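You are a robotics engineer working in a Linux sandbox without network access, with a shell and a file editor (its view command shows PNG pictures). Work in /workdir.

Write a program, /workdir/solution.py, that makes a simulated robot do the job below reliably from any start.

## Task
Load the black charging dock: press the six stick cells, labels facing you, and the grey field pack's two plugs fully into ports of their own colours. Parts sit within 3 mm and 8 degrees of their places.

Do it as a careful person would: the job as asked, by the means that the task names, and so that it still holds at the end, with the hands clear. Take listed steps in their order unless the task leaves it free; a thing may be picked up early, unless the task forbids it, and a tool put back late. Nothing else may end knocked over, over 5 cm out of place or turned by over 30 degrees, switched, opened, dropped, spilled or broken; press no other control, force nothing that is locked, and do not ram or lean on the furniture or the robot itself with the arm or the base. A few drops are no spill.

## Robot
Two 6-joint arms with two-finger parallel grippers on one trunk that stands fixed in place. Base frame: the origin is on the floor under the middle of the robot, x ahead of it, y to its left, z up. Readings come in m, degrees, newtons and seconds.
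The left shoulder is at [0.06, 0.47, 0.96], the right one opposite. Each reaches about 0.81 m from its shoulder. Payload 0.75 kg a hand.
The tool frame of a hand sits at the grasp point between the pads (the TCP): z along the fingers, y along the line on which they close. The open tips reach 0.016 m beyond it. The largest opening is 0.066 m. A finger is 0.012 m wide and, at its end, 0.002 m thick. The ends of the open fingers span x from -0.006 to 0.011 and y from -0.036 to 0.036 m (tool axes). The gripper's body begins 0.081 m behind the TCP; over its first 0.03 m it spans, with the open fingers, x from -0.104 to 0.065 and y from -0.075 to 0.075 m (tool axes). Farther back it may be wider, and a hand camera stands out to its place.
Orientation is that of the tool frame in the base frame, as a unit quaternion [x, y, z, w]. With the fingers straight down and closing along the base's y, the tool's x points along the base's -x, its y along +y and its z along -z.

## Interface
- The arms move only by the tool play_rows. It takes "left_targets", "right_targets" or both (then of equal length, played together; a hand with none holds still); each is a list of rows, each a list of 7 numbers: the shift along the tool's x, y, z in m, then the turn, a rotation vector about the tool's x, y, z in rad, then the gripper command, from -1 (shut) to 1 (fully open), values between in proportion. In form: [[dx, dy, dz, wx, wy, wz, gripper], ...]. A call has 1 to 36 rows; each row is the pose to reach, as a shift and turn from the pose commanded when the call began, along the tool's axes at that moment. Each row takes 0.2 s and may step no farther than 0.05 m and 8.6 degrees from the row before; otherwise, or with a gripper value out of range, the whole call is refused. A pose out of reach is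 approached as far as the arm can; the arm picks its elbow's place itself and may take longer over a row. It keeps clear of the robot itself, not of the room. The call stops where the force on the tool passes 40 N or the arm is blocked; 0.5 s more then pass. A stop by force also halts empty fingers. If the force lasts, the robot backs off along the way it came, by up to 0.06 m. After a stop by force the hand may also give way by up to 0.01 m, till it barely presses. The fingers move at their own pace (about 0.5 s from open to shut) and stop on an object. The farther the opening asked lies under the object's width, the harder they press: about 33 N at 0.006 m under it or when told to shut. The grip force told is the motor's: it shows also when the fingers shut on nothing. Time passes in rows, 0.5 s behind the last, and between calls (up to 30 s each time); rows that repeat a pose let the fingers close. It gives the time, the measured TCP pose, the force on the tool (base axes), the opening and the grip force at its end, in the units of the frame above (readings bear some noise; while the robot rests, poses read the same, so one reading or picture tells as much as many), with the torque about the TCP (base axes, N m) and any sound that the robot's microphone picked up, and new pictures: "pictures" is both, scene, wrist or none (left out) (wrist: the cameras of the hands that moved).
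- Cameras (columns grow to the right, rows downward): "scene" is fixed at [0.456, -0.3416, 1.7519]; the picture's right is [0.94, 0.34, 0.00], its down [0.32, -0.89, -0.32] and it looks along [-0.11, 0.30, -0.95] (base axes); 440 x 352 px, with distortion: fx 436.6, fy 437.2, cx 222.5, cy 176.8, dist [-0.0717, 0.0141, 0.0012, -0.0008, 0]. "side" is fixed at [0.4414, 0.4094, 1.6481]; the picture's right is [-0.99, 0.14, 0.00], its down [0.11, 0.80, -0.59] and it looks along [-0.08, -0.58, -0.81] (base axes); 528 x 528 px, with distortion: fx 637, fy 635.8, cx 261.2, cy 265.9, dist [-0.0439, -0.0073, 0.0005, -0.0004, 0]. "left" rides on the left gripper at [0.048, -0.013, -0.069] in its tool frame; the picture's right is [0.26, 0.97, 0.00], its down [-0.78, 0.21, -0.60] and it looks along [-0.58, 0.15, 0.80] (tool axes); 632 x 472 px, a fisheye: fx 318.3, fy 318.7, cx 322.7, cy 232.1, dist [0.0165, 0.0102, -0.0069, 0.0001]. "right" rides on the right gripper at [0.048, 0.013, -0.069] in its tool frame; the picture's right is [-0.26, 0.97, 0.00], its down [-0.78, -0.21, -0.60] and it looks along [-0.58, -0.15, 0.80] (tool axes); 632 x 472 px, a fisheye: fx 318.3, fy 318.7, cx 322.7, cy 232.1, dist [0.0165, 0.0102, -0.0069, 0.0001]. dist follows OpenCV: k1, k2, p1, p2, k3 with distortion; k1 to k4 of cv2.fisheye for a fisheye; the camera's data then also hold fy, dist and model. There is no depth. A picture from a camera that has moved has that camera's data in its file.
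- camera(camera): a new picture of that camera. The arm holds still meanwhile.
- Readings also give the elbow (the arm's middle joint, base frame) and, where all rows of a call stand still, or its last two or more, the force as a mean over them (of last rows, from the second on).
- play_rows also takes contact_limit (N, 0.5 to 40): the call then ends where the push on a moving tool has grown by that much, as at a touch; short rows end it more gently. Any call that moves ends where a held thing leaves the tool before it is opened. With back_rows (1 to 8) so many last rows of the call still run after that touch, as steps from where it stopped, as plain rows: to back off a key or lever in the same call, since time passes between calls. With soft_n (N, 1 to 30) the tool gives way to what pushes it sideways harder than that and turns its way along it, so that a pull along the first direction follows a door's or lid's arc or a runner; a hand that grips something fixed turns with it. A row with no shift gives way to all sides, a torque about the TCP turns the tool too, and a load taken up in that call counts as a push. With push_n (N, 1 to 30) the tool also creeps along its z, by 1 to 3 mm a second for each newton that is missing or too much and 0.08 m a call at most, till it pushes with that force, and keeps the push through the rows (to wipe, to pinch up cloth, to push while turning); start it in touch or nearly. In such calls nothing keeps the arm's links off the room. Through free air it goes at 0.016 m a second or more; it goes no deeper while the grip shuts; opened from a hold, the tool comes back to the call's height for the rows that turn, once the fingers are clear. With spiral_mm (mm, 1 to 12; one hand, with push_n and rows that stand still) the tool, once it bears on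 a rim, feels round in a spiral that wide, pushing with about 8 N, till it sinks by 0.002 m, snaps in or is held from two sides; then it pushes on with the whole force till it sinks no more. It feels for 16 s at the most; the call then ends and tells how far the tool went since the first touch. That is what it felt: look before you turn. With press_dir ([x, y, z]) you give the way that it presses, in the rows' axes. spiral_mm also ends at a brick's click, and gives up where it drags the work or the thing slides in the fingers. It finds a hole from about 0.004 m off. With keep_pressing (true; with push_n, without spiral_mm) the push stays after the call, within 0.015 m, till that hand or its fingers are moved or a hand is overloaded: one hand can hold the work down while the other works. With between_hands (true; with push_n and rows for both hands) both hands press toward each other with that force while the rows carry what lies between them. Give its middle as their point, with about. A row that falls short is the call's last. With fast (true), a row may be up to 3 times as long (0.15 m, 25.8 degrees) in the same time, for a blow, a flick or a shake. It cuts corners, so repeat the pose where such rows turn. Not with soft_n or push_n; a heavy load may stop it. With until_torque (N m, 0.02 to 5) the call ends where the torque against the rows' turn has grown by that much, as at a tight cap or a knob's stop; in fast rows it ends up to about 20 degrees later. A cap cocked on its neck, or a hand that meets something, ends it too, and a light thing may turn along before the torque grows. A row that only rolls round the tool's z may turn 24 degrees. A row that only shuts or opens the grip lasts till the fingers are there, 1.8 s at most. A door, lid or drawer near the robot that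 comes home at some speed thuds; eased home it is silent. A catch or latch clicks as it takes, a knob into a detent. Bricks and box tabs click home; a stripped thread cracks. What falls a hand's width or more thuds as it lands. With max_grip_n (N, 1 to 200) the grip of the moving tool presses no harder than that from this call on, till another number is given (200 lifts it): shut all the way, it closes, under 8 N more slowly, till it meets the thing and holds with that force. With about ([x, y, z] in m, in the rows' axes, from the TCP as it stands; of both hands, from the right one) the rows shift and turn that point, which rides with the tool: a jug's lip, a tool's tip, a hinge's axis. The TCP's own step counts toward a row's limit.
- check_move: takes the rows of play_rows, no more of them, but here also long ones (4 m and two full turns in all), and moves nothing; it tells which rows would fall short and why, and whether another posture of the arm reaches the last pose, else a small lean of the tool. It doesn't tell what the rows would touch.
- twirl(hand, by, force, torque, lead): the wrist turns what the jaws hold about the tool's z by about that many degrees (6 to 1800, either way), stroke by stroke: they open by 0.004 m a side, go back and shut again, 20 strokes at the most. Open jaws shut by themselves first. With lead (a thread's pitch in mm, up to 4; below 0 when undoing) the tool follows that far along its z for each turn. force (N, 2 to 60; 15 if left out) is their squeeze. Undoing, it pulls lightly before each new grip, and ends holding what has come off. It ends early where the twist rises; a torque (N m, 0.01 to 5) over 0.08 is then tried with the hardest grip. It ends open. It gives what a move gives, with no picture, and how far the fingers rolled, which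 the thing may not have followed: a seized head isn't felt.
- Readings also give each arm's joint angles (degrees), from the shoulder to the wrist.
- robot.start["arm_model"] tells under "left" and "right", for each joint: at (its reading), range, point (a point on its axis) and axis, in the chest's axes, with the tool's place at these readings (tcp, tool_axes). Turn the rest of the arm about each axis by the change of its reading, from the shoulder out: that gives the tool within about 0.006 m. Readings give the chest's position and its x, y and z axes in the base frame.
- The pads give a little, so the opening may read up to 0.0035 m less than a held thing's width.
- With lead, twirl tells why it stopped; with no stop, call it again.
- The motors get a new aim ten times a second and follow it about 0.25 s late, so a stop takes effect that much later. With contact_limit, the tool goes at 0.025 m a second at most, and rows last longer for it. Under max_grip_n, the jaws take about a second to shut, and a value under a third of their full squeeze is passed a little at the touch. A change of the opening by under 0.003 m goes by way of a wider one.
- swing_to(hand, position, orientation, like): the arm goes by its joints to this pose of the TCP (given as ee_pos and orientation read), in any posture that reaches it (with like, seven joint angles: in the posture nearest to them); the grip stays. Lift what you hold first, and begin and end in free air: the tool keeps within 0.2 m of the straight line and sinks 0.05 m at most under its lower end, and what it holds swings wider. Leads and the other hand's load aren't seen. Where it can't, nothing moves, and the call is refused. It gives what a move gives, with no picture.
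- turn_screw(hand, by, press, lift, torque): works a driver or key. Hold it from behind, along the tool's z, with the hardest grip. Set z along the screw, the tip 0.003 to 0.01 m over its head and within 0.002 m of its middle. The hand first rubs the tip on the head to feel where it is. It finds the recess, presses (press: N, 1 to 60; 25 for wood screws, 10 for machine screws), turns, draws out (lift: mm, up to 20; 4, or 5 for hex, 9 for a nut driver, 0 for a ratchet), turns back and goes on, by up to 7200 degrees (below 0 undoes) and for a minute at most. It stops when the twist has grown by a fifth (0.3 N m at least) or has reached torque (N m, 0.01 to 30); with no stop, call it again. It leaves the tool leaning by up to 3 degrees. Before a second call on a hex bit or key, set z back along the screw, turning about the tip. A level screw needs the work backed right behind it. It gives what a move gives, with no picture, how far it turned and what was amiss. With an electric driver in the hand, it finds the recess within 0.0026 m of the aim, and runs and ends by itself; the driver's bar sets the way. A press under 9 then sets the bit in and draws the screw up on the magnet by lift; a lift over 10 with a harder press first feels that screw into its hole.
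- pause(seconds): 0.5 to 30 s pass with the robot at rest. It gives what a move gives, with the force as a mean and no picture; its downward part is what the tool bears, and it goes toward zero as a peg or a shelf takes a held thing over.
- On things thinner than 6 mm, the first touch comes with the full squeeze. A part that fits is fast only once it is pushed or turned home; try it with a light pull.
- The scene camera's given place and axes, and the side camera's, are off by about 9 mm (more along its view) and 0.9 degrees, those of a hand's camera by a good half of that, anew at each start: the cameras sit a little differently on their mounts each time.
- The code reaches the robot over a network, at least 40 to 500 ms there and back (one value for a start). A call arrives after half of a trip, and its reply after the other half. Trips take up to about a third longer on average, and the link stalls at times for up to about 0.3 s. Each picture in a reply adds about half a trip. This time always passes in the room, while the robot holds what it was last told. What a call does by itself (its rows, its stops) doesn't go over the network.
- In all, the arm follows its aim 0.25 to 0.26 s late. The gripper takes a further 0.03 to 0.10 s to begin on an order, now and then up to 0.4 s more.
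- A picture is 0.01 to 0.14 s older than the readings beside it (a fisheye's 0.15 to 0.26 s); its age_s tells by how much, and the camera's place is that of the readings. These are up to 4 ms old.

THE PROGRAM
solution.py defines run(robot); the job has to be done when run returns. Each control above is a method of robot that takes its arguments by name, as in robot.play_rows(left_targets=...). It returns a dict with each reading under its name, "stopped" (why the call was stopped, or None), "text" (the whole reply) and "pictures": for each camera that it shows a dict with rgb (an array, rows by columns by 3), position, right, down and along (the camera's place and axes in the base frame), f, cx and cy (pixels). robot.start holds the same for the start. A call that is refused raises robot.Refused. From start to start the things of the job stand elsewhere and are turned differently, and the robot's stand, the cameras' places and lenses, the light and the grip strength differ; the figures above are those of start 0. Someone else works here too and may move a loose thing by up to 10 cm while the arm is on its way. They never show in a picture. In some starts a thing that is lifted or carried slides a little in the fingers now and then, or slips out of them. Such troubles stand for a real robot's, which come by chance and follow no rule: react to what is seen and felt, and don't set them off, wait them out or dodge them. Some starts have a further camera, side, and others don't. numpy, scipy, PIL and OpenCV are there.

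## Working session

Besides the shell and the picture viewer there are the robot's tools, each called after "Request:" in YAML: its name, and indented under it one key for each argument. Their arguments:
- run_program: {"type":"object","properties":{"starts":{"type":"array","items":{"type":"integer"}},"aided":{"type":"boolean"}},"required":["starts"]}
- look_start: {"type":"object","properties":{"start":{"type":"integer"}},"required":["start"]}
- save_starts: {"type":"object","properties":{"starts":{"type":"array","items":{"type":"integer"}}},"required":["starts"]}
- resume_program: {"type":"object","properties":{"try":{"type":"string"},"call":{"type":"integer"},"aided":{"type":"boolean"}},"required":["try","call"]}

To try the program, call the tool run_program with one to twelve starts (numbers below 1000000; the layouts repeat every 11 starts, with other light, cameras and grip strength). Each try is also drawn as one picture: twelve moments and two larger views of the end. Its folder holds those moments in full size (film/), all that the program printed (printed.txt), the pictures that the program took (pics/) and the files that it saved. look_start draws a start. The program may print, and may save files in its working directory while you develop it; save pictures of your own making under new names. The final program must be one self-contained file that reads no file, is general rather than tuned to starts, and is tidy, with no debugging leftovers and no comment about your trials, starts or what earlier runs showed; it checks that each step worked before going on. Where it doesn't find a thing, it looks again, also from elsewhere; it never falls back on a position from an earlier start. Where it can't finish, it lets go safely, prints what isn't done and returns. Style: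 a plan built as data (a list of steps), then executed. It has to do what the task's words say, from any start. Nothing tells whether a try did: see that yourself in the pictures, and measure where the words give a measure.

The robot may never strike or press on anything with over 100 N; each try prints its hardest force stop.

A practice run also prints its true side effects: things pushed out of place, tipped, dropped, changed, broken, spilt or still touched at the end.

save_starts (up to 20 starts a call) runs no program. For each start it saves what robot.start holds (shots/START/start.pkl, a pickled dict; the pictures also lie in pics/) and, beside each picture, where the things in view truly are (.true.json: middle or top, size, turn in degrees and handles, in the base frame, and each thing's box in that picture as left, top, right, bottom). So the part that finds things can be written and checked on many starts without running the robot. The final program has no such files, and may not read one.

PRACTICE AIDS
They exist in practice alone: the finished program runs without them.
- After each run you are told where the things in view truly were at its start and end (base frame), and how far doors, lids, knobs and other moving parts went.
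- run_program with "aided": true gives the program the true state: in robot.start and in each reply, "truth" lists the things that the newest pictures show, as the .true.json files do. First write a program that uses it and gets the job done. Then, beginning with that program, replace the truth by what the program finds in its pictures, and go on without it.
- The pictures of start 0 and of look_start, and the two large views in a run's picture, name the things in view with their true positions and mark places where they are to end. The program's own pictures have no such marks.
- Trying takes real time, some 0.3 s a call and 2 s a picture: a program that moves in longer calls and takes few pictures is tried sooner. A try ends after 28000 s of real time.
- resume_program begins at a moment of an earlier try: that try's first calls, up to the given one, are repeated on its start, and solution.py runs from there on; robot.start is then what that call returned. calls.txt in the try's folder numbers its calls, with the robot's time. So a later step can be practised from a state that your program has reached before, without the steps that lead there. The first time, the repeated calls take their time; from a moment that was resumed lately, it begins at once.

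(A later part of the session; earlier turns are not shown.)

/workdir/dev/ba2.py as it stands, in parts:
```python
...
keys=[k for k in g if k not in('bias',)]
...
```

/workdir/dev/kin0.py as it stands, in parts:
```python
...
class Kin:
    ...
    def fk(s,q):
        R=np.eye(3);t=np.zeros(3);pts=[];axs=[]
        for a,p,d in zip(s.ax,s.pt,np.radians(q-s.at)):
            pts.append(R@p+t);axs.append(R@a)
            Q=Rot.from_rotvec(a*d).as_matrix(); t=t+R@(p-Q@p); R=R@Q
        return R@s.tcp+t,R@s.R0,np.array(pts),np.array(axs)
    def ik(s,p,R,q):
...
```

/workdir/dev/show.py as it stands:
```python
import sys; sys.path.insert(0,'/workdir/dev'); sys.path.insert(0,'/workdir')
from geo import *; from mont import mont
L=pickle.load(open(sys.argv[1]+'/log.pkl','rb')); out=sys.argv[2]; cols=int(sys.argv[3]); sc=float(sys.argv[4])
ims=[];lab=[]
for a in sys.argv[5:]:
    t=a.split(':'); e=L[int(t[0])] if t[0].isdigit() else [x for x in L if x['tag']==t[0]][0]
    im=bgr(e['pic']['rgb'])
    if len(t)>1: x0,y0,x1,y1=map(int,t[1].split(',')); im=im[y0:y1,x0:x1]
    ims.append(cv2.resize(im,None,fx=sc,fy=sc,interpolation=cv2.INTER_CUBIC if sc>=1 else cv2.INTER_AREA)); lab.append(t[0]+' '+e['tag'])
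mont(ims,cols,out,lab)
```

```bash
cd /workdir; rm -f v/ba0.pkl; cat dev/e2.py dev/e3.py dev/t6.py dev/t8.py dev/ba2.py; python3 -c "
import pickle
s=pickle.load(open('shots/0/start.pkl','rb'))
print(s['arm_model'])
print(s.keys())
"; cat shots/2/pics/000_scene.true.json | head -c 5000
```

```text
def tilt(az,t): return Rz(az)@Ry(-t)@DOWN
def run(robot):
    L, R = Arm(robot, 'left'), Arm(robot, 'right')
    r = L.move([0.3, 0.3, 1.15], DOWN)
    def go(a, p, Rm, tag, fix=0, **kw):
        r = a.move(p, Rm, hold=1, **kw)
        for k in range(fix):
            e = np.array(p) - a.p
            r = a.move(a.cp + e, Rot.from_matrix(Rm @ a.R.T).as_matrix() @ a.cR, hold=1)
            print('   fix', np.round((a.p - p) * 1e3, 1))
        print(tag, 'err mm', np.round((a.p - a.cp) * 1e3, 1), 'deg', np.round(np.degrees(Rot.from_matrix(a.R @ a.cR.T).as_rotvec()), 2), a.f, r[a.hand + '_joint angles'], r['time_s'])
        return a.look(tag)
    go(R, [0.45, -0.12, 1.08], tilt(0, 45), 'a')
    go(R, [0.45, -0.12, 1.0], tilt(0, 55), 'a2')
    go(R, [0.566, -0.12, 1.0], tilt(0, 55), 'b')
    go(R, [0.566, -0.12, 0.975], tilt(0, 45), 'c')
    go(R, [0.566, -0.06, 0.975], tilt(0, 55), 'd')
    go(R, [0.60, -0.15, 0.975], tilt(0, 55), 'e')
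    go(R, [0.566, -0.10, 0.98], tilt(45, 50), 'f')
    go(R, [0.566, -0.06, 0.96], tilt(90, 50), 'g')
    go(R, [0.566, -0.02, 0.93], tilt(90, 55), 'h')
    go(R, [0.50, -0.12, 1.03], tilt(90, 50), 'i')
    go(R, [0.40, -0.19, 1.0], tilt(0, 50), 'j')
    go(R, [0.40, -0.19, 0.95], tilt(0, 50), 'k', fix=2)
    go(R, [0.435, -0.19, 0.926], tilt(0, 50), 'l', fix=3, grip=-0.1)
    r = R.move(grip=-1, hold=3); print(r['text']); R.look('m')
    go(R, R.cp + [0, 0, 0.05], R.cR, 'n')
    go(R, R.cp + [0.05, 0, 0.02], R.cR, 'o')
    go(R, [0.566, -0.165, 0.985], R.cR, 'p')
    go(R, [0.45, -0.22, 1.08], R.cR, 'q')
    go(L, [0.45, 0.09, 1.03], tilt(-45, 50), 'r')
    go(L, [0.57, 0.02, 0.98], tilt(-90, 55), 's')
    go(L, [0.57, 0.0, 0.945], tilt(-90, 55), 't')
    go(L, [0.57, 0.02, 1.0], tilt(-45, 55), 'u')
    go(L, [0.57, 0.02, 0.97], tilt(0, 55), 'v')
    go(L, [0.49, 0.08, 0.98], tilt(0, 55), 'w')
    go(L, [0.49, 0.08, 0.95], tilt(-28, 55), 'x')
    go(L, [0.48, 0.07, 0.95], tilt(-75, 55), 'y')
    go(L, [0.47, 0.07, 0.95], tilt(-118, 45), 'z')
    dump()
def tilt(az,t): return Rz(az)@Ry(-t)@DOWN
def run(robot):
    cells=[t['centre'] for t in robot.start['truth'] if t['name']=='stick cell']
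    O=np.array([cells[0][0],min(c[1] for c in cells),0.868]); print(O,len(cells))
    A={h:Arm(robot,h) for h in('left','right')}
    K={h:Kin(robot.start['arm_model'][h],np.array(robot.start['chest position'])) for h in A}
    def sync(a,p,R):
        r=robot.swing_to(hand=a.hand,position=list(map(float,p)),orientation=list(map(float,Rot.from_matrix(R).as_quat())))
        a.take(r); a.cp,a.cR=np.array(p,float),R.copy(); print('swing',r['time_s'],r['stopped'],(a.p-a.cp)*1e3)
    sync(A['left'],[0.3,0.35,1.15],DOWN); sync(A['right'],[0.3,-0.3,1.15],DOWN)
    ID=[]
    rng=np.random.default_rng(1)
    for h,s in(('right',1),('left',-1)):
        a=A[h];k=K[h]
        if h=='right':
            p=O+[0.12,0.05,0.14]; R=tilt(0,45); a.move(p,R,hold=1)
            q0,_=k.ik(p,R,k.at)
            for j,(st,n) in enumerate(((0.1,5),(0.4,6),(0.2,6),(0.25,5),(0.25,5),(0.25,5))):
                seq=list(range(1,n+1))+list(range(n-1,-n-1,-1))+list(range(-n+1,1))
                for m in seq:
                    q=q0.copy(); q[j]+=st*m; pp,RR,_,_=k.fk(q); r=a.move(pp,RR)
                    ID.append((j,q,{x:v for x,v in r.items() if x not in('pictures','truth','text')}))
            for i in range(3):
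                r=robot.pause(seconds=2); print('pause',r[h+'_ee_pos'])
        for az,t,x,y,z in((0,10,-.03,.1,.2),(0,30,-.03,.1,.16),(0,45,-.02,.04,.12),(0,45,-.02,.14,.12),(0,45,.1,.15,.11),(0,45,.11,.06,.11),(45,40,.08,.1,.13),(90,45,.1,.1,.13),(90,30,.04,.1,.15),(90,45,.02,.1,.13),(45,20,0,.1,.14),(-40,25,0,.14,.15),(0,45,-.02,.14,.12)):
            p=O+[x,y if s>0 else .1+y*.8,z]; R=tilt(s*az,t); q,e=k.ik(p,R,k.at)
            if e>1e-3 or q[2]<20 or q[4]<12: print('skip',h,az,t); continue
            a.move(p,R,hold=1); a.look('%d_%d'%(az,t))
        a.move([0.3,-.35*s,1.15],DOWN)
    dump(); pickle.dump((ID,O,{x:v for x,v in robot.start.items()}),open('id.pkl','wb'))
from geo import *; from kin0 import *
from scipy.optimize import least_squares
np.set_printoptions(precision=2,suppress=True,linewidth=200)
res=pickle.load(open('v/cal.pkl','rb'))
for st,(s,O,out) in res.items():
  for h in('right','left'):
    K=Kin(s['arm_model'][h],np.array(s['chest position'])); D=[]
    for e,R,t,f in out:
        if e['hand']!=h or f<0.6: continue
        r=e['read']; pm=np.array(r[h+'_ee_pos']); Rm=Rot.from_quat(r[h+'_orientation']).as_matrix()
        q=np.array(r[h+'_joint angles'])[K.k]; p,_,pts,axs=K.fk(q); c=e['pic']
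        com=[(pts[1]+pts[2])/2,(pts[2]+pts[4])/2,pts[5],pts[5]]; m=[.8,.6,.5,.3]
        tau=np.array([sum(mm*9.8*np.cross(cc-pts[j],[0,0,-1])@axs[j] for i,(cc,mm) in enumerate(zip(com,m)) if i>=(0,0,1,2,2,4)[j]) for j in range(6)])
        D.append((camR(c),np.array(c['position']),R,t,pts,axs,tau,Rm,pm,q))
    if len(D)<5: continue
    def f(x,mode):
        o=[]
        for R0,t0,R,t,pts,axs,tau,Rm,pm,q in D:
            dq=np.radians(x[:6]+x[12:18]*tau*(mode>0)+x[18:24]*np.sign(tau)*(mode>1))
            w=dq@axs+R0@np.radians(x[6:9]); v=dq@np.cross(axs,t0-pts)+Rm@x[9:12]/1e3
            ew=Rot.from_matrix(R@R0.T).as_rotvec()-w
            o.append(np.r_[np.degrees(ew)/.2,((t-t0-v)+np.cross(ew,R0[:,2]*.12))*1e3/.4])
        return np.array(o)
    sig=np.r_[[1,1,1,2,2,2],[.5]*3,[4]*3,[.3,.3,.5,2,2,2],[.5]*6]
    for mode in (0,1):
        x=least_squares(lambda x:np.r_[f(x,mode).ravel(),x/sig],np.zeros(24)).x; o=f(x,mode)
        print(st,h,len(D),mode,'rms deg',(o[:,:3]*.2).std().round(2),'mm',(o[:,3:]*.4).std().round(2),'dq',x[:6],'cam',x[6:12],'flex',x[12:18] if mode else '')
from ba import *
F=pickle.load(open('v/fing.pkl','rb'))
L=pickle.load(open('runs/005_start2/log.pkl','rb'))
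NOM={}
for h in('left','right'):
    Rs=[];ts=[]
    for run in(2,4,7,12):
      for e in pickle.load(open(f'runs/005_start{run}/log.pkl','rb')):
        if e['hand']==h:
            Rm=Rot.from_quat(e['read'][h+'_orientation']).as_matrix(); Rs.append(Rm.T@camR(e['pic'])); ts.append(Rm.T@(e['pic']['position']-np.array(e['read'][h+'_ee_pos'])))
    NOM[h]=(Rot.from_matrix(Rs).mean().as_matrix(),np.mean(ts,0)); print(h,np.round(NOM[h][0].T,4).tolist(),NOM[h][1]*1e3,np.std(ts,0)*1e3)
prior={0:(-.45,3.74,3.98),1:(1.92,2.55,1.57),2:(-5.65,2.31,-1.5),3:(-.78,1.08,-7.56),4:(-1.18,3.42,8.95),5:(-.29,-2.3,-.88),7:(-2.19,.67,-1.11)}
g=np.array([8.2,-1.2,-21,5.4, 8.2,2,15.5,17.8,16,16,0.])
def fm(g,w):
    E=[]
    for s in(-1,1):
        A=np.array([g[0],g[10],g[8]]);B=np.array([g[1],g[10],g[9]]);C=np.array([g[2],g[3],-40]);D0=np.array([g[4],g[5],16]);D1=np.array([g[6],g[7],-20])
        for a,b,o,n,t0,t1 in((A,B,(0,0,1),5,.2,.8),(B,C,(-1,0,0),14,.05,1),(D0,D1,(1,.3,0),12,.06,1)):
            m=np.array([1,s,1]); a=(a+[0,w*500,0])*m/1e3; b=(b+[0,w*500,0])*m/1e3
            for t in np.linspace(t0,t1,n): E.append([*(a+(b-a)*t),*((b-a)/np.linalg.norm(b-a)),*(o*m),-.33,-.34,-.33,0,0,-1,0,0,-1,0])
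    return np.array(E)
V=[]
for i,(h,c,m,w) in enumerate(F):
    c['rgb']=np.repeat(m[...,None],3,2).astype(np.uint8); c['im']=np.repeat(m[...,None],3,2); c['mask']=np.zeros(m.shape,np.uint8)
    R0,t0=NOM[h]; V.append([c,R0,t0+np.array(prior.get(i,(0,0,0)))/1e3,R0,t0,w])
for r in (20,15,10,6,3,2):
    M=[match(v[0],fm(g,v[5]),v[1],v[2],r) for v in V]
    def res(x):
        o=[(x[:11]-g)/20,[(x[8]+x[9]-32)/.1,x[10]/.1,(x[0]-x[4])/.1,(x[8]-x[9])/.5]]
        for j,(v,(idx,q,n,w)) in enumerate(zip(V,M)):
            R,t=pose(x[11+6*j:17+6*j]/100,v[1],v[2]); e=((proj(v[0],fm(x[:11],v[5])[idx,:3],R,t)-q)*n).sum(1)/(.15*r)
            o+=[np.sign(e)*np.sqrt(np.log1p(e*e)),Rot.from_matrix(R@v[3].T).as_rotvec()/.008,(t-v[4]-np.array(prior.get(j,(0,0,0)))/1e3)/(.001 if j in prior else .005)]
        return np.concatenate(o)
    x=least_squares(res,np.r_[g,np.zeros(6*len(V))],method='lm',max_nfev=8*75).x; g=x[:11]
    for j,v in enumerate(V): v[1],v[2]=pose(x[11+6*j:17+6*j]/100,v[1],v[2])
    print(r,g)
for j,v in enumerate(V):
    idx,q,n,w=match(v[0],fm(g,v[5]),v[1],v[2],2); e=((proj(v[0],fm(g,v[5])[idx,:3],v[1],v[2])-q)*n).sum(1)
    print(j,len(idx),np.median(np.abs(e)).round(2),np.degrees(Rot.from_matrix(v[3].T@v[1]).as_rotvec()),(v[2]-v[4])*1e3,prior.get(j))
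mont([draw(v[0],fm(g,v[5]),v[1],v[2]) for v in V[2:5]],3,'v/a.png')
from ba import *
from scipy.sparse import lil_matrix
out=pickle.load(open('v/ba0.pkl','rb'))
g=dict(G0); g.update(dz=26,rz=24,dx=135)
keys=[k for k in g if k not in('bias',)]
V=[[e['pic'],R,t,camR(e['pic']),np.array(e['pic']['position'])] for e,R,t in out]
for v in V:
    E=model(g); v[1]=coarse(v[0],E,v[3],v[4],24); v[1],v[2]=fit(v[0],E,v[1],v[4],v[3],v[4],(8,6))[:2]
for it,r in enumerate((10,10,8,8,6,6,5,4,4,3,3,2,2,2)):
    E=model(g); dE=[(model({**g,k:g[k]+.01})[:,:3]-E[:,:3])/.01 for k in keys]
    M=[match(v[0],E,v[1],v[2],r) for v in V]
    for gn in range(4):
        E=model(g); K=len(keys); n_=K+6*len(V); H=np.zeros((n_,n_)); b=np.zeros(n_); es=[]
        for j,(v,(idx,q,n,w)) in enumerate(zip(V,M)):
            f=lambda P,R,t:((proj(v[0],P,R,t)-q)*n).sum(1)
            P=E[idx,:3]; e=f(P,v[1],v[2]); J=np.zeros((len(e),n_))
            for i in range(K): J[:,i]=(f(P+dE[i][idx]*.01,v[1],v[2])-e)/.01
            for i in range(6):
                x=np.zeros(6); x[i]=1e-5; J[:,K+6*j+i]=(f(P,*pose(x,v[1],v[2]))-e)/1e-5
            s=0.15*r; W=1/(s*s+e*e); H+=J.T@(J*W[:,None]); b+=J.T@(W*e); es.append(e)
            sl=slice(K+6*j,K+6*j+6); pw=1/np.array([.05]*3+[.01]*3)**2
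            H[sl,sl]+=np.diag(pw); b[sl]+=pw*np.r_[Rot.from_matrix(v[1]@v[3].T).as_rotvec(),v[2]-v[4]]
        H[:K,:K]+=np.eye(K)*.05
        d=-np.linalg.solve(H,b)
        for i,k in enumerate(keys): g[k]+=d[i]
        for j,v in enumerate(V): v[1],v[2]=pose(d[K+6*j:K+6*j+6],v[1],v[2])
    if it in(3,7):
        E=model(g)
        for v in V:
            a=fit(v[0],E,coarse(v[0],E,v[3],v[4],24),v[4],v[3],v[4],(8,6,4,3,2)); c=fit(v[0],E,v[1],v[2],v[3],v[4],(4,3,2))
            v[1],v[2]=(a if a[2]>c[2] else c)[:2]
    print(r,np.median(np.abs(np.concatenate(es))))
print({k:round(float(v),2) for k,v in g.items()})
E=model(g); ims=[]
for (e,_,_),v in zip(out,V):
    R,t,n,N,m=fit(v[0],E,v[1],v[2],v[3],v[4],(2,))
    print(e['tag'],n,N,round(m,2),np.degrees(Rot.from_matrix(R@v[3].T).as_rotvec()),(t-v[4])*1e3); ims.append(draw(v[0],E,R,t))
pickle.dump((g,[(e,v[1],v[2]) for (e,_,_),v in zip(out,V)]),open('v/ba1.pkl','wb')); mont([ims[i] for i in (1,7,13,14,18,25)],3,'v/a.png')
{'left': {'at': [62.8, 39.23, 0.0, 24.45, 0.05, 117.03, 62.7], 'range': [[-175.0, 175.0], [-104.0, 70.0], [0.0, 0.0], [2.0, 178.0], [-175.0, 175.0], [-105.0, 126.0], [-175.0, 175.0]], 'point': [[0.06, 0.47, -0.0481], [0.06, 0.47, 0.0], [0.06, 0.47, 0.0], [0.1678, 0.2602, 0.1947], [0.2497, 0.1008, 0.2834], [0.2907, 0.0211, 0.3278], [0.29, 0.0222, 0.223]], 'axis': [[0.0, 0.0, -1.0], [0.8894, 0.4571, 0.0], [0.0, 0.0, 0.0], [0.8894, 0.4571, 0.0], [-0.4097, 0.7972, -0.4435], [0.8896, 0.4567, -0.0008], [0.0064, -0.0106, 0.9999]], 'slides': [False, False, False, False, False, False, False], 'tcp': [0.2895, 0.0232, 0.128], 'tool_axes': [[-1.0, 0.0013, 0.0056], [0.0014, 0.9999, 0.0106], [-0.0056, 0.0106, -0.9999]]}, 'right': {'at': [48.91, -1.83, 0.0, 73.51, 0.12, 108.82, 48.83], 'range': [[-175.0, 175.0], [-104.0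, 70.0], [0.0, 0.0], [2.0, 178.0], [-175.0, 175.0], [-105.0, 126.0], [-175.0, 175.0]], 'point': [[0.06, -0.47, -0.048], [0.06, -0.47, 0.0], [0.06, -0.47, 0.0], [0.0928, -0.4323, 0.3017], [0.2176, -0.2892, 0.3646], [0.28, -0.2177, 0.3961], [0.2792, -0.2182, 0.2913]], 'axis': [[0.0, 0.0, 1.0], [-0.7537, 0.6572, 0.0], [0.0, 0.0, 0.0], [-0.7537, 0.6572, 0.0], [0.6239, 0.7155, 0.3144], [-0.7542, 0.6567, 0.0021], [-0.0072, -0.0052, -1.0]], 'slides': [False, False, False, False, False, False, False], 'tcp': [0.2786, -0.2187, 0.1963], 'tool_axes': [[-1.0, -0.0013, 0.0065], [-0.0013, 1.0, -0.0052], [-0.0064, -0.0052, -1.0]]}}
dict_keys(['stopped', 'text', 'time_s', 'left_ee_pos', 'left_orientation', 'left_ft_force', 'left_torque', 'left_width', 'left_grip_force', 'left_joint angles', 'left_elbow', 'right_ee_pos', 'right_orientation', 'right_ft_force', 'right_torque', 'right_width', 'right_grip_force', 'right_joint angles', 'right_elbow', 'chest position', 'chest axes', 'pictures', 'arm_model'])
{"time_s": 0.0, "things": [{"name": "stick cell", "centre": [0.335, 0.006, 0.906], "size": [0.012, 0.007, 0.068], "yaw": 90.0, "tilt": 0, "foot_top_z": [0.872, 0.94], "box": [236, 173, 242, 183]}, {"name": "stick cell", "centre": [0.335, 0.07, 0.906], "size": [0.012, 0.007, 0.068], "yaw": -90.0, "tilt": 0, "foot_top_z": [0.872, 0.94], "box": [242, 140, 248, 151]}, {"name": "stick cell", "centre": [0.335, -0.026, 0.906], "size": [0.012, 0.007, 0.068], "yaw": -90.0, "tilt": 0, "foot_top_z": [0.872, 0.94], "box": [232, 190, 238, 198]}, {"name": "stick cell", "centre": [0.335, -0.09, 0.906], "size": [0.012, 0.007, 0.068], "yaw": -90.0, "tilt": 0, "foot_top_z": [0.872, 0.94], "box": [226, 223, 231, 231]}, {"name": "stick cell", "centre": [0.335, 0.038, 0.906], "size": [0.012, 0.007, 0.068], "yaw":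 0.0, "tilt": 0, "foot_top_z": [0.872, 0.94], "box": [237, 158, 246, 165]}, {"name": "stick cell", "centre": [0.335, -0.058, 0.906], "size": [0.012, 0.007, 0.068], "yaw": 0.0, "tilt": 0, "foot_top_z": [0.872, 0.94], "box": [228, 208, 236, 213]}, {"name": "field pack plug", "centre": [0.216, 0.1, 0.862], "size": [0.016, 0.008, 0.029], "yaw": 79.0, "tilt": 54, "foot_top_z": [0.846, 0.877], "box": [183, 119, 196, 129]}, {"name": "balance plug", "centre": [0.377, 0.163, 0.879], "size": [0.015, 0.008, 0.022], "yaw": -135.0, "tilt": 35, "foot_top_z": [0.866, 0.893], "box": [269, 105, 277, 112]}, {"name": "field pack lead", "centre": [0.32, 0.135, 0.889], "corners": [[0.412, 0.173, 0.884], [0.412, 0.173, 0.884], [0.226, 0.106, 0.87], [0.226, 0.106, 0.87]], "top_z": 0.897, "box": [194, 105, 291, 122]}, {"name": "balance lead", "centre": [0.36, 0.172, 0.889], "corners": [[0.401, 0.192, 0.884], [0.335, 0.188, 0.869], [0.323, 0.168, 0.877], [0.384, 0.147, 0.91]], "top_z": 0.917, "box": [246, 92, 288, 114]}, {"name": "spinner", "centre": [0.41, -0.295, 0.998], "size": [0.028, 0.027, 0.037], "yaw": -90.0, "tilt": 0, "foot_top_z": [0.979, 1.016], "box": [241, 346, 257, 358]}, {"name": "cracked airscrew", "centre": [0.41, -0.295, 0.971], "size": [0.178, 0.027, 0.011], "yaw": -65.0, "tilt": 0, "foot_top_z": [0.966, 0.977], "box": [236, 303, 251, 347]}, {"name": "field pack", "centre": [0.466, 0.217, 0.882], "size": [0.136, 0.044, 0.028], "yaw": -150.0, "tilt": 0, "foot_top_z": [0.868, 0.896], "box": [286, 70, 357, 113]}, {"name": "nut driver", "centre": [0.555, 0.02, 0.877], "size": [0.021, 0.152, 0.018], "yaw": 180.0, "tilt": 0, "foot_top_z": [0.868, 0.886], "box": [336, 157, 358, 232]}, {"name": "speed controller board", "centre": [0.59, -0.11, 0.882], "size": [0.09, 0.07, 0.027], "yaw":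 -90.0, "tilt": 0, "foot_top_z": [0.868, 0.895], "box": [329, 236, 374, 289]}, {"name": "flight battery", "centre": [0.615, 0.091, 0.883], "size": [0.076, 0.039, 0.031], "yaw": 91.0, "tilt": 0, "foot_top_z": [0.868, 0.899], "box": [367, 146, 394, 186]}]}
```

View /workdir/start0/pics/000_side.png

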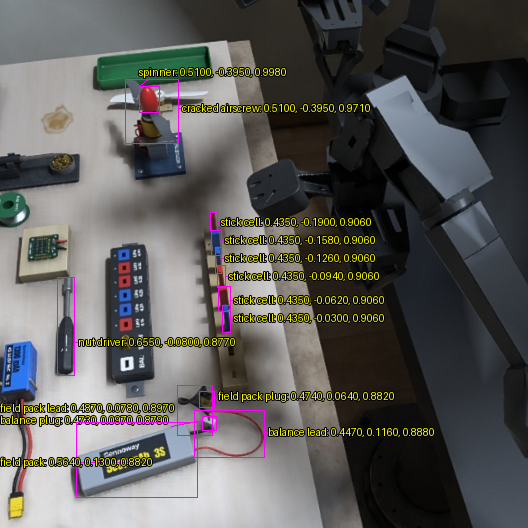

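```bash
cd /workdir; python3 -c "
import pickle
L=pickle.load(open('runs/004_start0/log.pkl','rb'))
print([e['tag'] for e in L])
"; python3 dev/show.py runs/004_start0 v/a.png 3 1 a l n p h t
```

```text
['a', 'a2', 'b', 'c', 'd', 'e', 'f', 'g', 'h', 'i', 'j', 'k', 'l', 'm', 'n', 'o', 'p', 'q', 'r', 's', 't', 'u', 'v', 'w', 'x', 'y', 'z']
```

View /workdir/v/a.png

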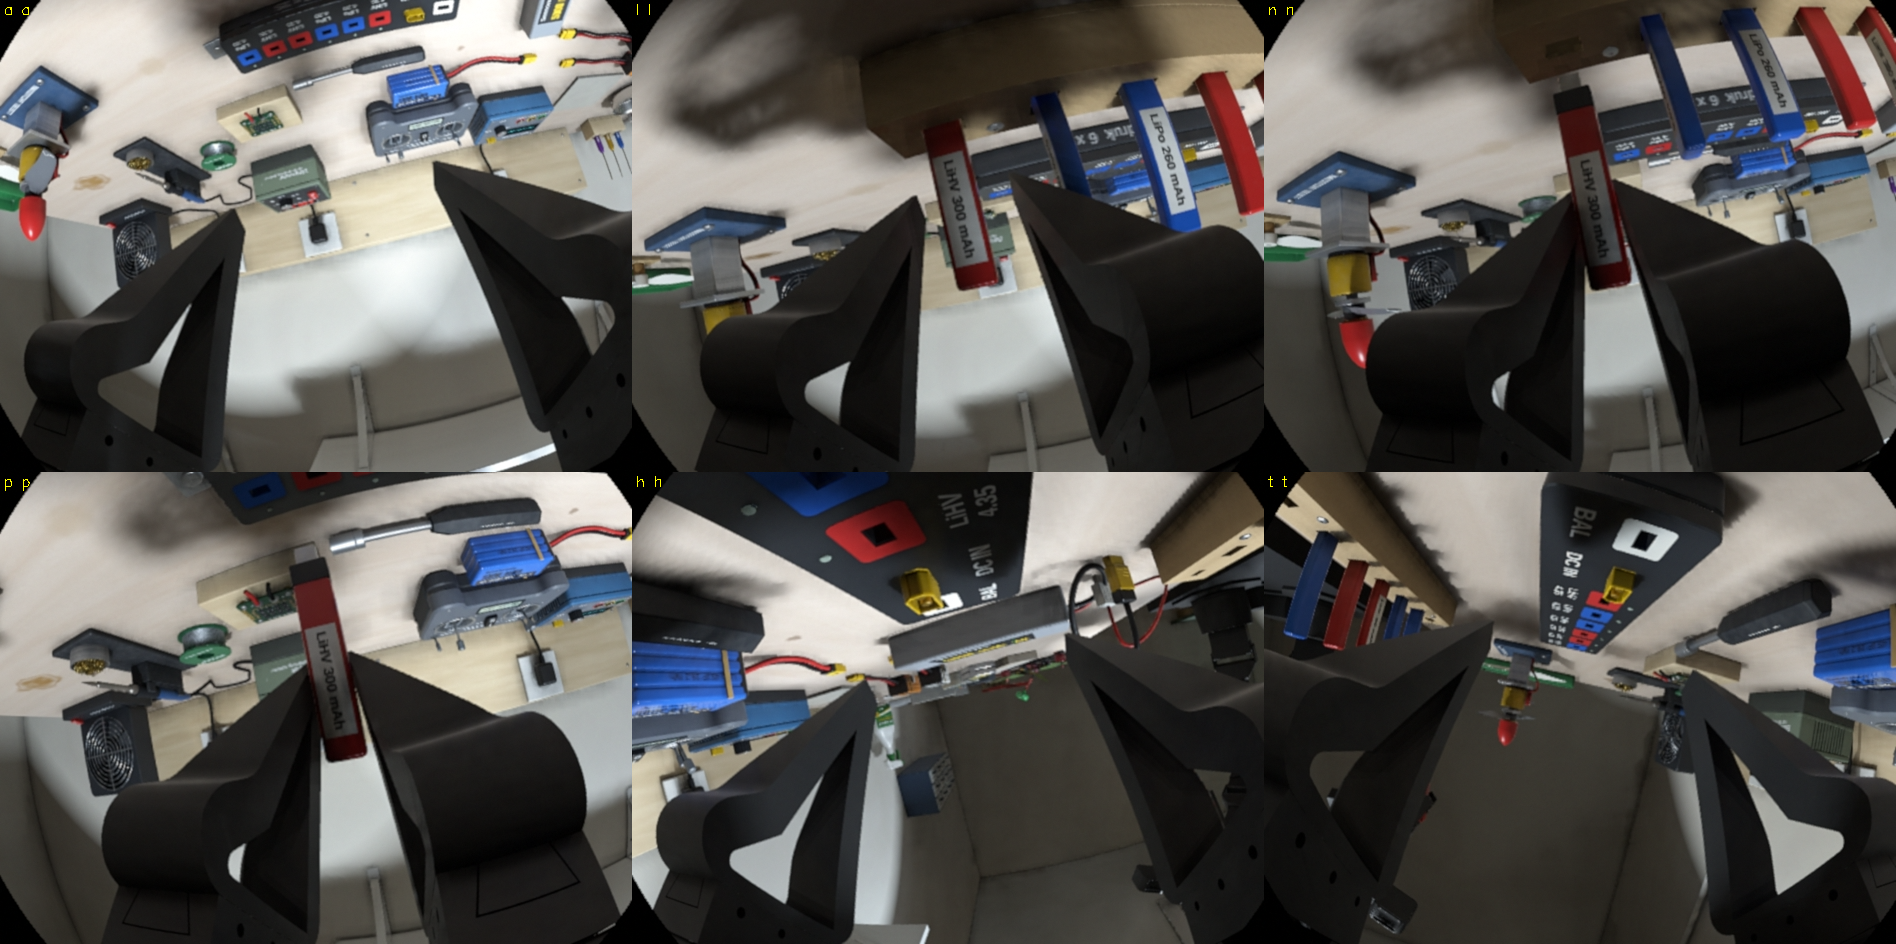

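```bash
cd /workdir; python3 dev/show.py runs/004_start0 v/a.png 4 4 p:260,50,380,180 n:270,40,390,170 h:230,70,350,200 t:300,40,420,170 p:270,170,390,300 l:470,70,590,200  l:280,100,400,230 n:240,10,360,140; python3 -c "
import pickle
L=pickle.load(open('runs/004_start0/log.pkl','rb'))
e=L[16]; print({k:v for k,v in e['pic'].items() if k!='rgb'}); print({k:v for k,v in e['read'].items() if k not in ('truth',)})
"
```

```text
{'position': array([ 0.4799, -0.1512,  0.9942]), 'right': array([0.1614, 0.9682, 0.1911]), 'down': array([ 0.0483, -0.2012,  0.9783]), 'along': array([ 0.9857, -0.1487, -0.0792]), 'f': 318.3, 'cx': 322.7, 'cy': 232.1, 'fy': 318.7, 'dist': array([ 0.0165,  0.0102, -0.0069,  0.0001]), 'model': 'fisheye', 'age_s': 0.16}
{'stopped': None, 'text': "time_s: 34.9\nleft_ee_pos: [0.3006, 0.3012, 1.1488]\nleft_orientation: [-0.002, 1.0, -0.003, -0.004]\nleft_ft_force: [3.3, -3.1, 2.4]\nleft_torque: [0.03, 0.0, 0.02]\nleft_width: 0.0665\nleft_grip_force: 0.1\nleft_joint angles: [34.7, -10.1, 0.0, 84.1, 0.6, 106.2, 35.0]\nleft_elbow: [0.0652, 0.4649, 1.2641]\nright_ee_pos: [0.5635, -0.1636, 0.9857]\nright_orientation: [-0.003, 0.907, 0.0, 0.42]\nright_ft_force: [-9.7, -8.5, -2.1]\nright_torque: [0.1, -0.15, 0.15]\nright_width: 0.0106\nright_grip_force: 32.8\nright_joint angles: [41.0, 24.9, 0.0, 83.0, -48.6, 41.7, 69.3]\nright_elbow: [0.1965, -0.3483, 1.2048]\nright joints allow a turn about the tool's z of: [100.0, -240.0]\nchest position: [-0.0001, 0.0, 0.9602]\nchest axes: [[1.0, 0.0, 0.0], [0.0, 1.0, 0.0], [0.0, 0.0, 1.0]]", 'time_s': 34.9, 'left_ee_pos': [0.3006, 0.3012, 1.1488], 'left_orientation': [-0.002, 1.0, -0.003, -0.004], 'left_ft_force': [3.3, -3.1, 2.4], 'left_torque': [0.03, 0.0, 0.02], 'left_width': 0.0665, 'left_grip_force': 0.1, 'left_joint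 angles': [34.7, -10.1, 0.0, 84.1, 0.6, 106.2, 35.0], 'left_elbow': [0.0652, 0.4649, 1.2641], 'right_ee_pos': [0.5635, -0.1636, 0.9857], 'right_orientation': [-0.003, 0.907, 0.0, 0.42], 'right_ft_force': [-9.7, -8.5, -2.1], 'right_torque': [0.1, -0.15, 0.15], 'right_width': 0.0106, 'right_grip_force': 32.8, 'right_joint angles': [41.0, 24.9, 0.0, 83.0, -48.6, 41.7, 69.3], 'right_elbow': [0.1965, -0.3483, 1.2048], "right joints allow a turn about the tool's z of": [100.0, -240.0], 'chest position': [-0.0001, 0.0, 0.9602], 'chest axes': [[1.0, 0.0, 0.0], [0.0, 1.0, 0.0], [0.0, 0.0, 1.0]]}
```

View /workdir/v/a.png

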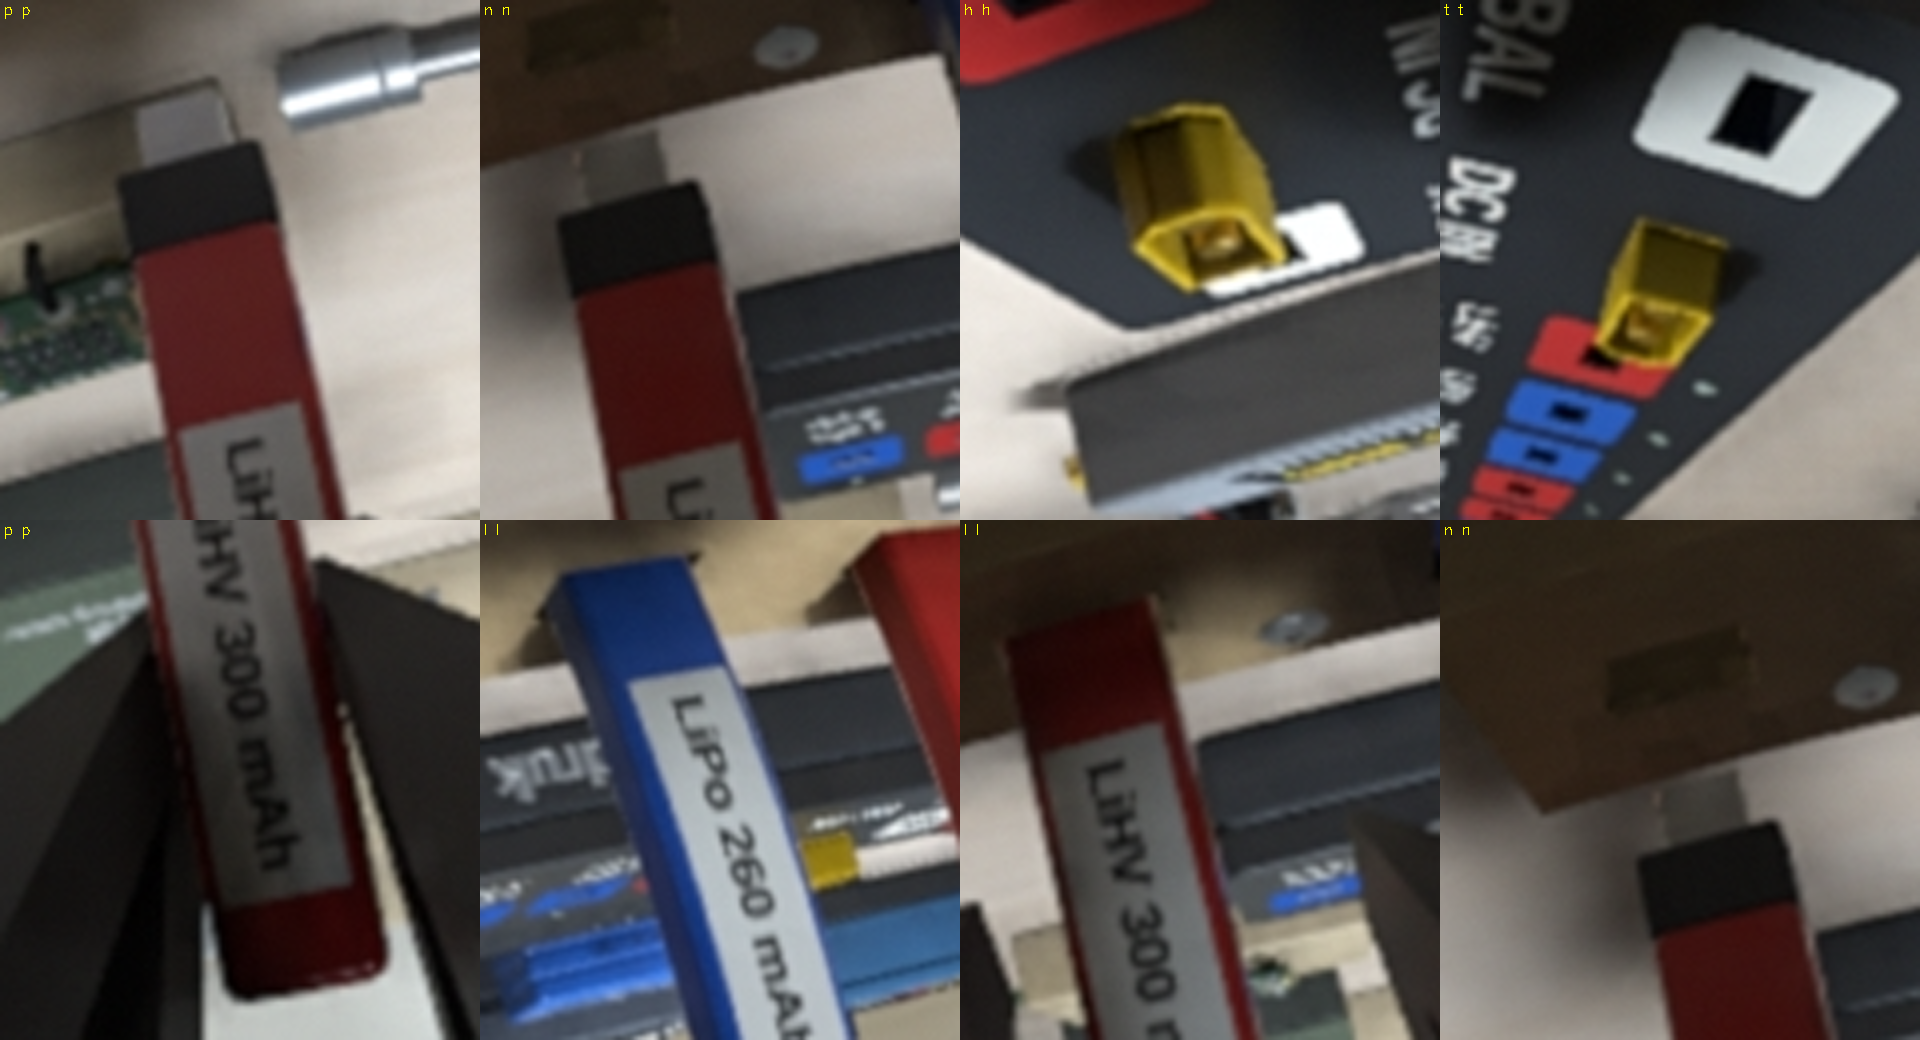

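```bash
cd /workdir/dev; cat > t9.py <<'E'
from geo import *; from kin0 import *
np.set_printoptions(precision=2,suppress=True,linewidth=200)
for st in (2,4,7,12):
    ID,O,s=pickle.load(open(f'../runs/005_start{st}/id.pkl','rb'))
    K=Kin(s['arm_model']['right'],np.array(s['chest position']))
    X=[];F=[];Js=[]
    for j,q,r in ID:
        qm,_=K.ik(np.array(r['right_ee_pos']),Rot.from_quat(r['right_orientation']).as_matrix(),q)
        p,R,pts,axs=K.fk(qm); X.append(np.r_[q-qm,1]); F.append(np.r_[r['right_ft_force'],r['right_torque']])
        J=np.vstack([np.cross(axs,p-pts).T,axs.T])
    X=np.array(X);F=np.array(F)
    B=np.linalg.lstsq(X,F,rcond=None)[0]
    print(st,'q',q,'resid',(F-X@B).std(0),'sd X',X.std(0))
    if st==2: print('wrench per deg (rows joints)\n',B)
    print('torque per rad\n',(-(B[:6]@J)*57.3).round(0))
E
python3 t9.py
```

```text
2 q [ 59.44  30.11  67.64 -42.98  63.17  72.94] resid [1.88 3.54 1.28 0.11 0.07 0.1 ] sd X [0.07 0.56 0.24 0.15 0.18 0.19 0.  ]
wrench per deg (rows joints)
 [[ -5.7  -10.28  -3.96  -0.07  -0.14  -0.02]
 [ -2.34  -4.05   1.61   0.01   0.     0.01]
 [  6.06  10.48   5.34  -0.05   0.04  -0.05]
 [  2.45   2.64   1.92  -0.01  -0.04   0.04]
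 [  8.72  15.64   4.76  -0.03   0.03  -0.02]
 [ -1.78  -3.5   -1.35   0.04  -0.06   0.1 ]
 [ -0.19  -0.72   4.    -0.     0.01  -0.  ]]
torque per rad
 [[  93. -106. -211.  -29. -137.    2.]
 [  33.   62.  -17.    6.  -46.   -0.]
 [ -85.  147.  241.   48.  137.   -0.]
 [  -1.   56.   79.   25.   40.    2.]
 [-138.  118.  293.   48.  201.    1.]
 [  30.  -33.  -67.   -9.  -39.    2.]]
4 q [ 51.35  27.33  72.22 -41.46  56.45  67.48] resid [2.12 3.   1.34 0.13 0.09 0.12] sd X [0.06 0.57 0.16 0.16 0.2  0.22 0.  ]
torque per rad
 [[ 153.  -43. -101.    4.  -74.    1.]
 [  32.   60.  -18.    5.  -43.   -0.]
 [ -85.  158.  297.   52.  166.   -1.]
 [  41.  -10.  -21.    7.  -12.    4.]
 [-108.  135.  321.   50.  201.   -1.]
 [  -1.  -11.   -7.    3.   -1.    3.]]
7 q [ 59.44  30.14  67.61 -42.98  63.16  72.93] resid [1.79 3.29 1.33 0.11 0.09 0.11] sd X [0.07 0.57 0.3  0.16 0.21 0.23 0.  ]
torque per rad
 [[ 135.  -39.  -89.    8.  -65.   -1.]
 [  34.   48.  -38.    1.  -56.   -0.]
 [ -89.  129.  229.   42.  138.   -0.]
 [ -50.   76.  178.   43.  110.    4.]
 [-159.  143.  315.   52.  208.    1.]
 [   8.  -20.  -44.   -2.  -28.    4.]]
12 q [ 57.67  51.63  28.81 -38.13  75.22  59.47] resid [5.53 9.04 2.91 0.12 0.12 0.11] sd X [0.07 0.63 0.82 0.17 0.44 0.32 0.  ]
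torque per rad
 [[ 169.  -62. -101.   17. -106.    0.]
 [  64.   24.  -48.   11.  -94.   -0.]
 [ -99.  156.  186.   20.  164.    1.]
 [  23.  -11.  -30.   10.  -36.    3.]
 [-236.  246.  364.   26.  369.    3.]
 [  39.  -73.  -97.   -7.  -90.    2.]]
```

```bash
cd /workdir/dev; cat > t9.py <<'E'
from geo import *; from kin0 import *
np.set_printoptions(precision=2,suppress=True,linewidth=200)
for st in (2,4,7,12):
    ID,O,s=pickle.load(open(f'../runs/005_start{st}/id.pkl','rb'))
    K=Kin(s['arm_model']['right'],np.array(s['chest position']))
    for mode in ('pos','full'):
      A=[];F=[]
      for j,q,r in ID:
        qm,_=K.ik(np.array(r['right_ee_pos']),Rot.from_quat(r['right_orientation']).as_matrix(),q)
        p,R,pts,axs=K.fk(qm)
        J=np.vstack([np.cross(axs,p-pts).T,axs.T])
        M=np.linalg.pinv(J[:3].T) if mode=='pos' else np.linalg.inv(J.T)[:3]
        A.append(np.c_[-M*np.radians(q-qm),np.eye(3)]); F.append(r['right_ft_force'])
      A=np.concatenate(A);F=np.concatenate(F)
      B=np.linalg.lstsq(A,F,rcond=None)[0]
      print(st,mode,B,'resid',(F-A@B).reshape(-1,3).std(0),'sd',F.reshape(-1,3).std(0))
E
python3 t9.py; python3 - <<'E'
import sys; sys.path.insert(0,'/workdir/dev')
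from geo import *; from kin0 import *
np.set_printoptions(precision=2,suppress=True,linewidth=200)
ID,O,s=pickle.load(open(f'/workdir/runs/005_start4/id.pkl','rb'))
K=Kin(s['arm_model']['right'],np.array(s['chest position']))
for j,q,r in ID[20:44]+ID[88:108]:
    qm,_=K.ik(np.array(r['right_ee_pos']),Rot.from_quat(r['right_orientation']).as_matrix(),q)
    print(j,round(q[j],2),qm-q,r['right_ft_force'],r['right_torque'])
E
```

```text
2 pos [     11.07     114.59     280.16     315.81     345.53 -289051.81       0.61      -0.23       3.77] resid [1.99 3.74 1.88] sd [2.87 5.16 1.99]
2 full [  74.79   68.02   80.69 -187.82 -228.19  -72.6    -0.99   -1.95    3.21] resid [2.48 3.79 1.75] sd [2.87 5.16 1.99]
4 pos [  129.12   104.35   366.      85.31   377.25 71264.63     0.76     0.26     3.3 ] resid [2.15 3.14 1.91] sd [3.42 4.55 1.92]
4 full [ 140.68   68.74  109.38   -0.08 -234.8    -6.43   -2.06   -1.58    3.22] resid [2.98 3.14 1.64] sd [3.42 4.55 1.92]
7 pos [    260.53     129.57     308.3      714.12     356.98 -134778.05       1.92      -0.2        4.42] resid [2.   3.62 2.19] sd [3.3  5.82 2.15]
7 full [ 174.56   69.15   86.48 -440.45 -243.65  -52.92   -0.23   -1.24    4.62] resid [2.43 3.71 2.05] sd [3.3  5.82 2.15]
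12 pos [   -18.48    212.46    285.42   -116.9     351.02 -82876.1      -3.13     -2.33      8.6 ] resid [5.62 9.51 4.59] sd [ 7.02 11.46  3.3 ]
12 full [ 101.05   50.7    27.95   71.67 -166.8   -78.23   -4.96   -8.     -2.33] resid [5.8  9.14 3.96] sd [ 7.02 11.46  3.3 ]
1 27.73 [-0.06  0.4   0.26  0.32  0.12  0.11] [2.6, 3.3, 3.5] [-0.19, 0.1, -0.19]
1 28.13 [0.03 0.44 0.36 0.13 0.27 0.14] [-7.1, -9.1, -1.6] [0.22, -0.07, 0.12]
1 28.53 [ 0.03  0.43  0.41 -0.02  0.14  0.27] [-3.2, -4.7, 1.4] [-0.16, 0.15, -0.2]
1 28.93 [ 0.03  0.36  0.34  0.44  0.12 -0.21] [-5.1, -4.0, 0.6] [-0.18, 0.07, -0.16]
1 29.33 [ 0.03  0.26  0.43  0.2  -0.02 -0.05] [-2.9, -3.7, 2.6] [-0.04, 0.07, -0.08]
1 29.73 [ 0.06  0.09  0.38  0.21 -0.05  0.18] [-1.5, 0.4, 2.3] [-0.13, 0.03, -0.09]
1 29.33 [0.05 0.6  0.43 0.13 0.12 0.06] [-5.8, -6.9, -1.2] [0.08, -0.11, 0.12]
1 28.93 [0.06 1.03 0.38 0.14 0.13 0.05] [-2.8, -4.1, -0.6] [-0.1, 0.05, -0.04]
1 28.53 [ 0.03  1.42  0.37  0.34  0.15 -0.2 ] [-3.3, -2.9, -3.0] [0.13, -0.12, 0.15]
1 28.13 [0.04 1.79 0.42 0.03 0.09 0.1 ] [1.6, 1.7, -1.4] [0.16, -0.01, 0.04]
1 27.73 [ 0.03  2.19  0.34  0.38  0.17 -0.  ] [1.3, 1.5, -1.1] [-0.04, -0.05, 0.02]
1 27.33 [0.02 2.63 0.22 0.4  0.27 0.04] [4.3, 7.9, -0.5] [-0.14, 0.17, -0.18]
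1 26.93 [ 0.01  2.93  0.24  0.47  0.24 -0.26] [-0.8, 0.1, -5.9] [0.12, -0.18, 0.14]
1 26.53 [0.08 3.13 0.17 0.3  0.38 0.  ] [0.1, -0.2, -5.3] [0.13, -0.13, 0.07]
1 26.13 [ 0.03  2.97  0.23  0.16  0.25 -0.1 ] [4.0, 5.5, -2.3] [0.07, 0.12, 0.0]
1 25.73 [ 0.03  3.03  0.05  0.22  0.28 -0.19] [3.0, 5.3, -3.4] [-0.07, 0.0, -0.02]
1 25.33 [ 0.    2.85  0.05  0.36  0.3  -0.22] [6.2, 9.0, -1.4] [-0.07, 0.01, -0.02]
1 24.93 [-0.04  2.84  0.05  0.44  0.13 -0.24] [7.3, 8.5, -0.7] [-0.19, 0.14, -0.18]
1 25.33 [-0.01  2.4   0.13  0.18  0.03 -0.05] [7.5, 8.2, 0.2] [-0.05, 0.12, -0.08]
1 25.73 [ 0.02  2.    0.38  0.16 -0.05  0.22] [2.2, 2.6, -1.8] [0.06, -0.13, 0.06]
1 26.13 [-0.01  1.56  0.39  0.23 -0.15  0.19] [2.4, 1.8, -0.3] [0.11, 0.03, 0.07]
1 26.53 [-0.01  1.18  0.34  0.01 -0.03  0.35] [3.8, 4.5, 1.8] [-0.15, 0.0, -0.07]
1 26.93 [-0.01  0.73  0.45  0.   -0.12  0.29] [1.2, 0.7, 1.0] [0.07, -0.04, 0.07]
1 27.33 [ 0.03  0.4   0.35 -0.07  0.06  0.4 ] [-2.6, -4.3, 0.8] [0.16, -0.03, 0.11]
4 56.7 [ 0.04  0.95  0.23  0.16 -0.02 -0.22] [-0.7, -2.2, -0.4] [0.23, -0.05, 0.17]
4 56.95 [ 0.06  0.99  0.19  0.12 -0.18  0.02] [3.5, 5.5, 2.5] [0.07, 0.04, 0.03]
4 57.2 [ 0.06  1.06  0.1   0.11 -0.1   0.14] [3.1, 3.7, 1.5] [0.18, -0.04, 0.18]
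4 57.45 [ 0.05  1.02  0.21  0.09 -0.4   0.19] [3.3, 3.2, 1.3] [0.15, -0.02, 0.15]
4 57.7 [0.04 1.02 0.24 0.15 0.12 0.12] [-3.3, -4.3, -0.9] [0.18, -0.13, 0.13]
4 57.45 [0.06 1.03 0.27 0.08 0.17 0.12] [-0.4, 1.0, 0.9] [-0.21, 0.05, -0.16]
4 57.2 [0.07 1.06 0.23 0.1  0.4  0.01] [-4.0, -4.2, -1.2] [-0.12, 0.0, -0.09]
4 56.95 [ 0.04  1.02  0.25  0.16  0.54 -0.01] [-6.5, -8.4, -2.1] [0.03, -0.08, 0.1]
4 56.7 [ 0.01  0.99  0.24  0.32  0.53 -0.28] [-3.6, -3.8, -1.7] [-0.19, 0.05, -0.18]
4 56.45 [ 0.03  1.04  0.11  0.35  0.18 -0.32] [0.4, 2.0, 1.3] [-0.21, 0.11, -0.16]
4 56.2 [ 0.02  1.06  0.08  0.36  0.43 -0.33] [-5.2, -6.0, -0.7] [-0.04, -0.03, 0.01]
4 55.95 [ 0.03  1.1  -0.03  0.36  0.78 -0.26] [-4.6, -5.5, -1.7] [-0.03, -0.02, 0.0]
4 55.7 [-0.01  1.02  0.14  0.47  0.11 -0.46] [1.8, 3.3, 2.3] [-0.17, 0.06, -0.17]
4 55.45 [-0.02  1.01  0.2   0.45  0.32 -0.43] [-0.4, -0.1, 0.3] [-0.1, -0.01, -0.03]
4 55.2 [-0.01  1.02  0.16  0.46  0.6  -0.45] [-4.4, -4.9, -1.7] [-0.02, -0.08, 0.02]
4 55.45 [ 0.    1.07  0.05  0.46  0.43 -0.36] [0.3, 2.0, 1.2] [-0.15, 0.07, -0.12]
4 55.7 [-0.02  1.02  0.24  0.46 -0.03 -0.26] [4.5, 5.6, 3.5] [-0.16, 0.17, -0.2]
4 55.95 [-0.01  1.09  0.18  0.4  -0.18 -0.25] [3.2, 5.4, 3.1] [-0.16, 0.1, -0.15]
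4 56.2 [-0.02  1.02  0.32  0.32 -0.12 -0.2 ] [-1.9, -3.5, -1.4] [0.18, -0.07, 0.17]
4 56.45 [-0.01  1.11  0.23  0.38 -0.18 -0.17] [5.6, 5.7, 1.9] [0.0, 0.08, -0.02]
```

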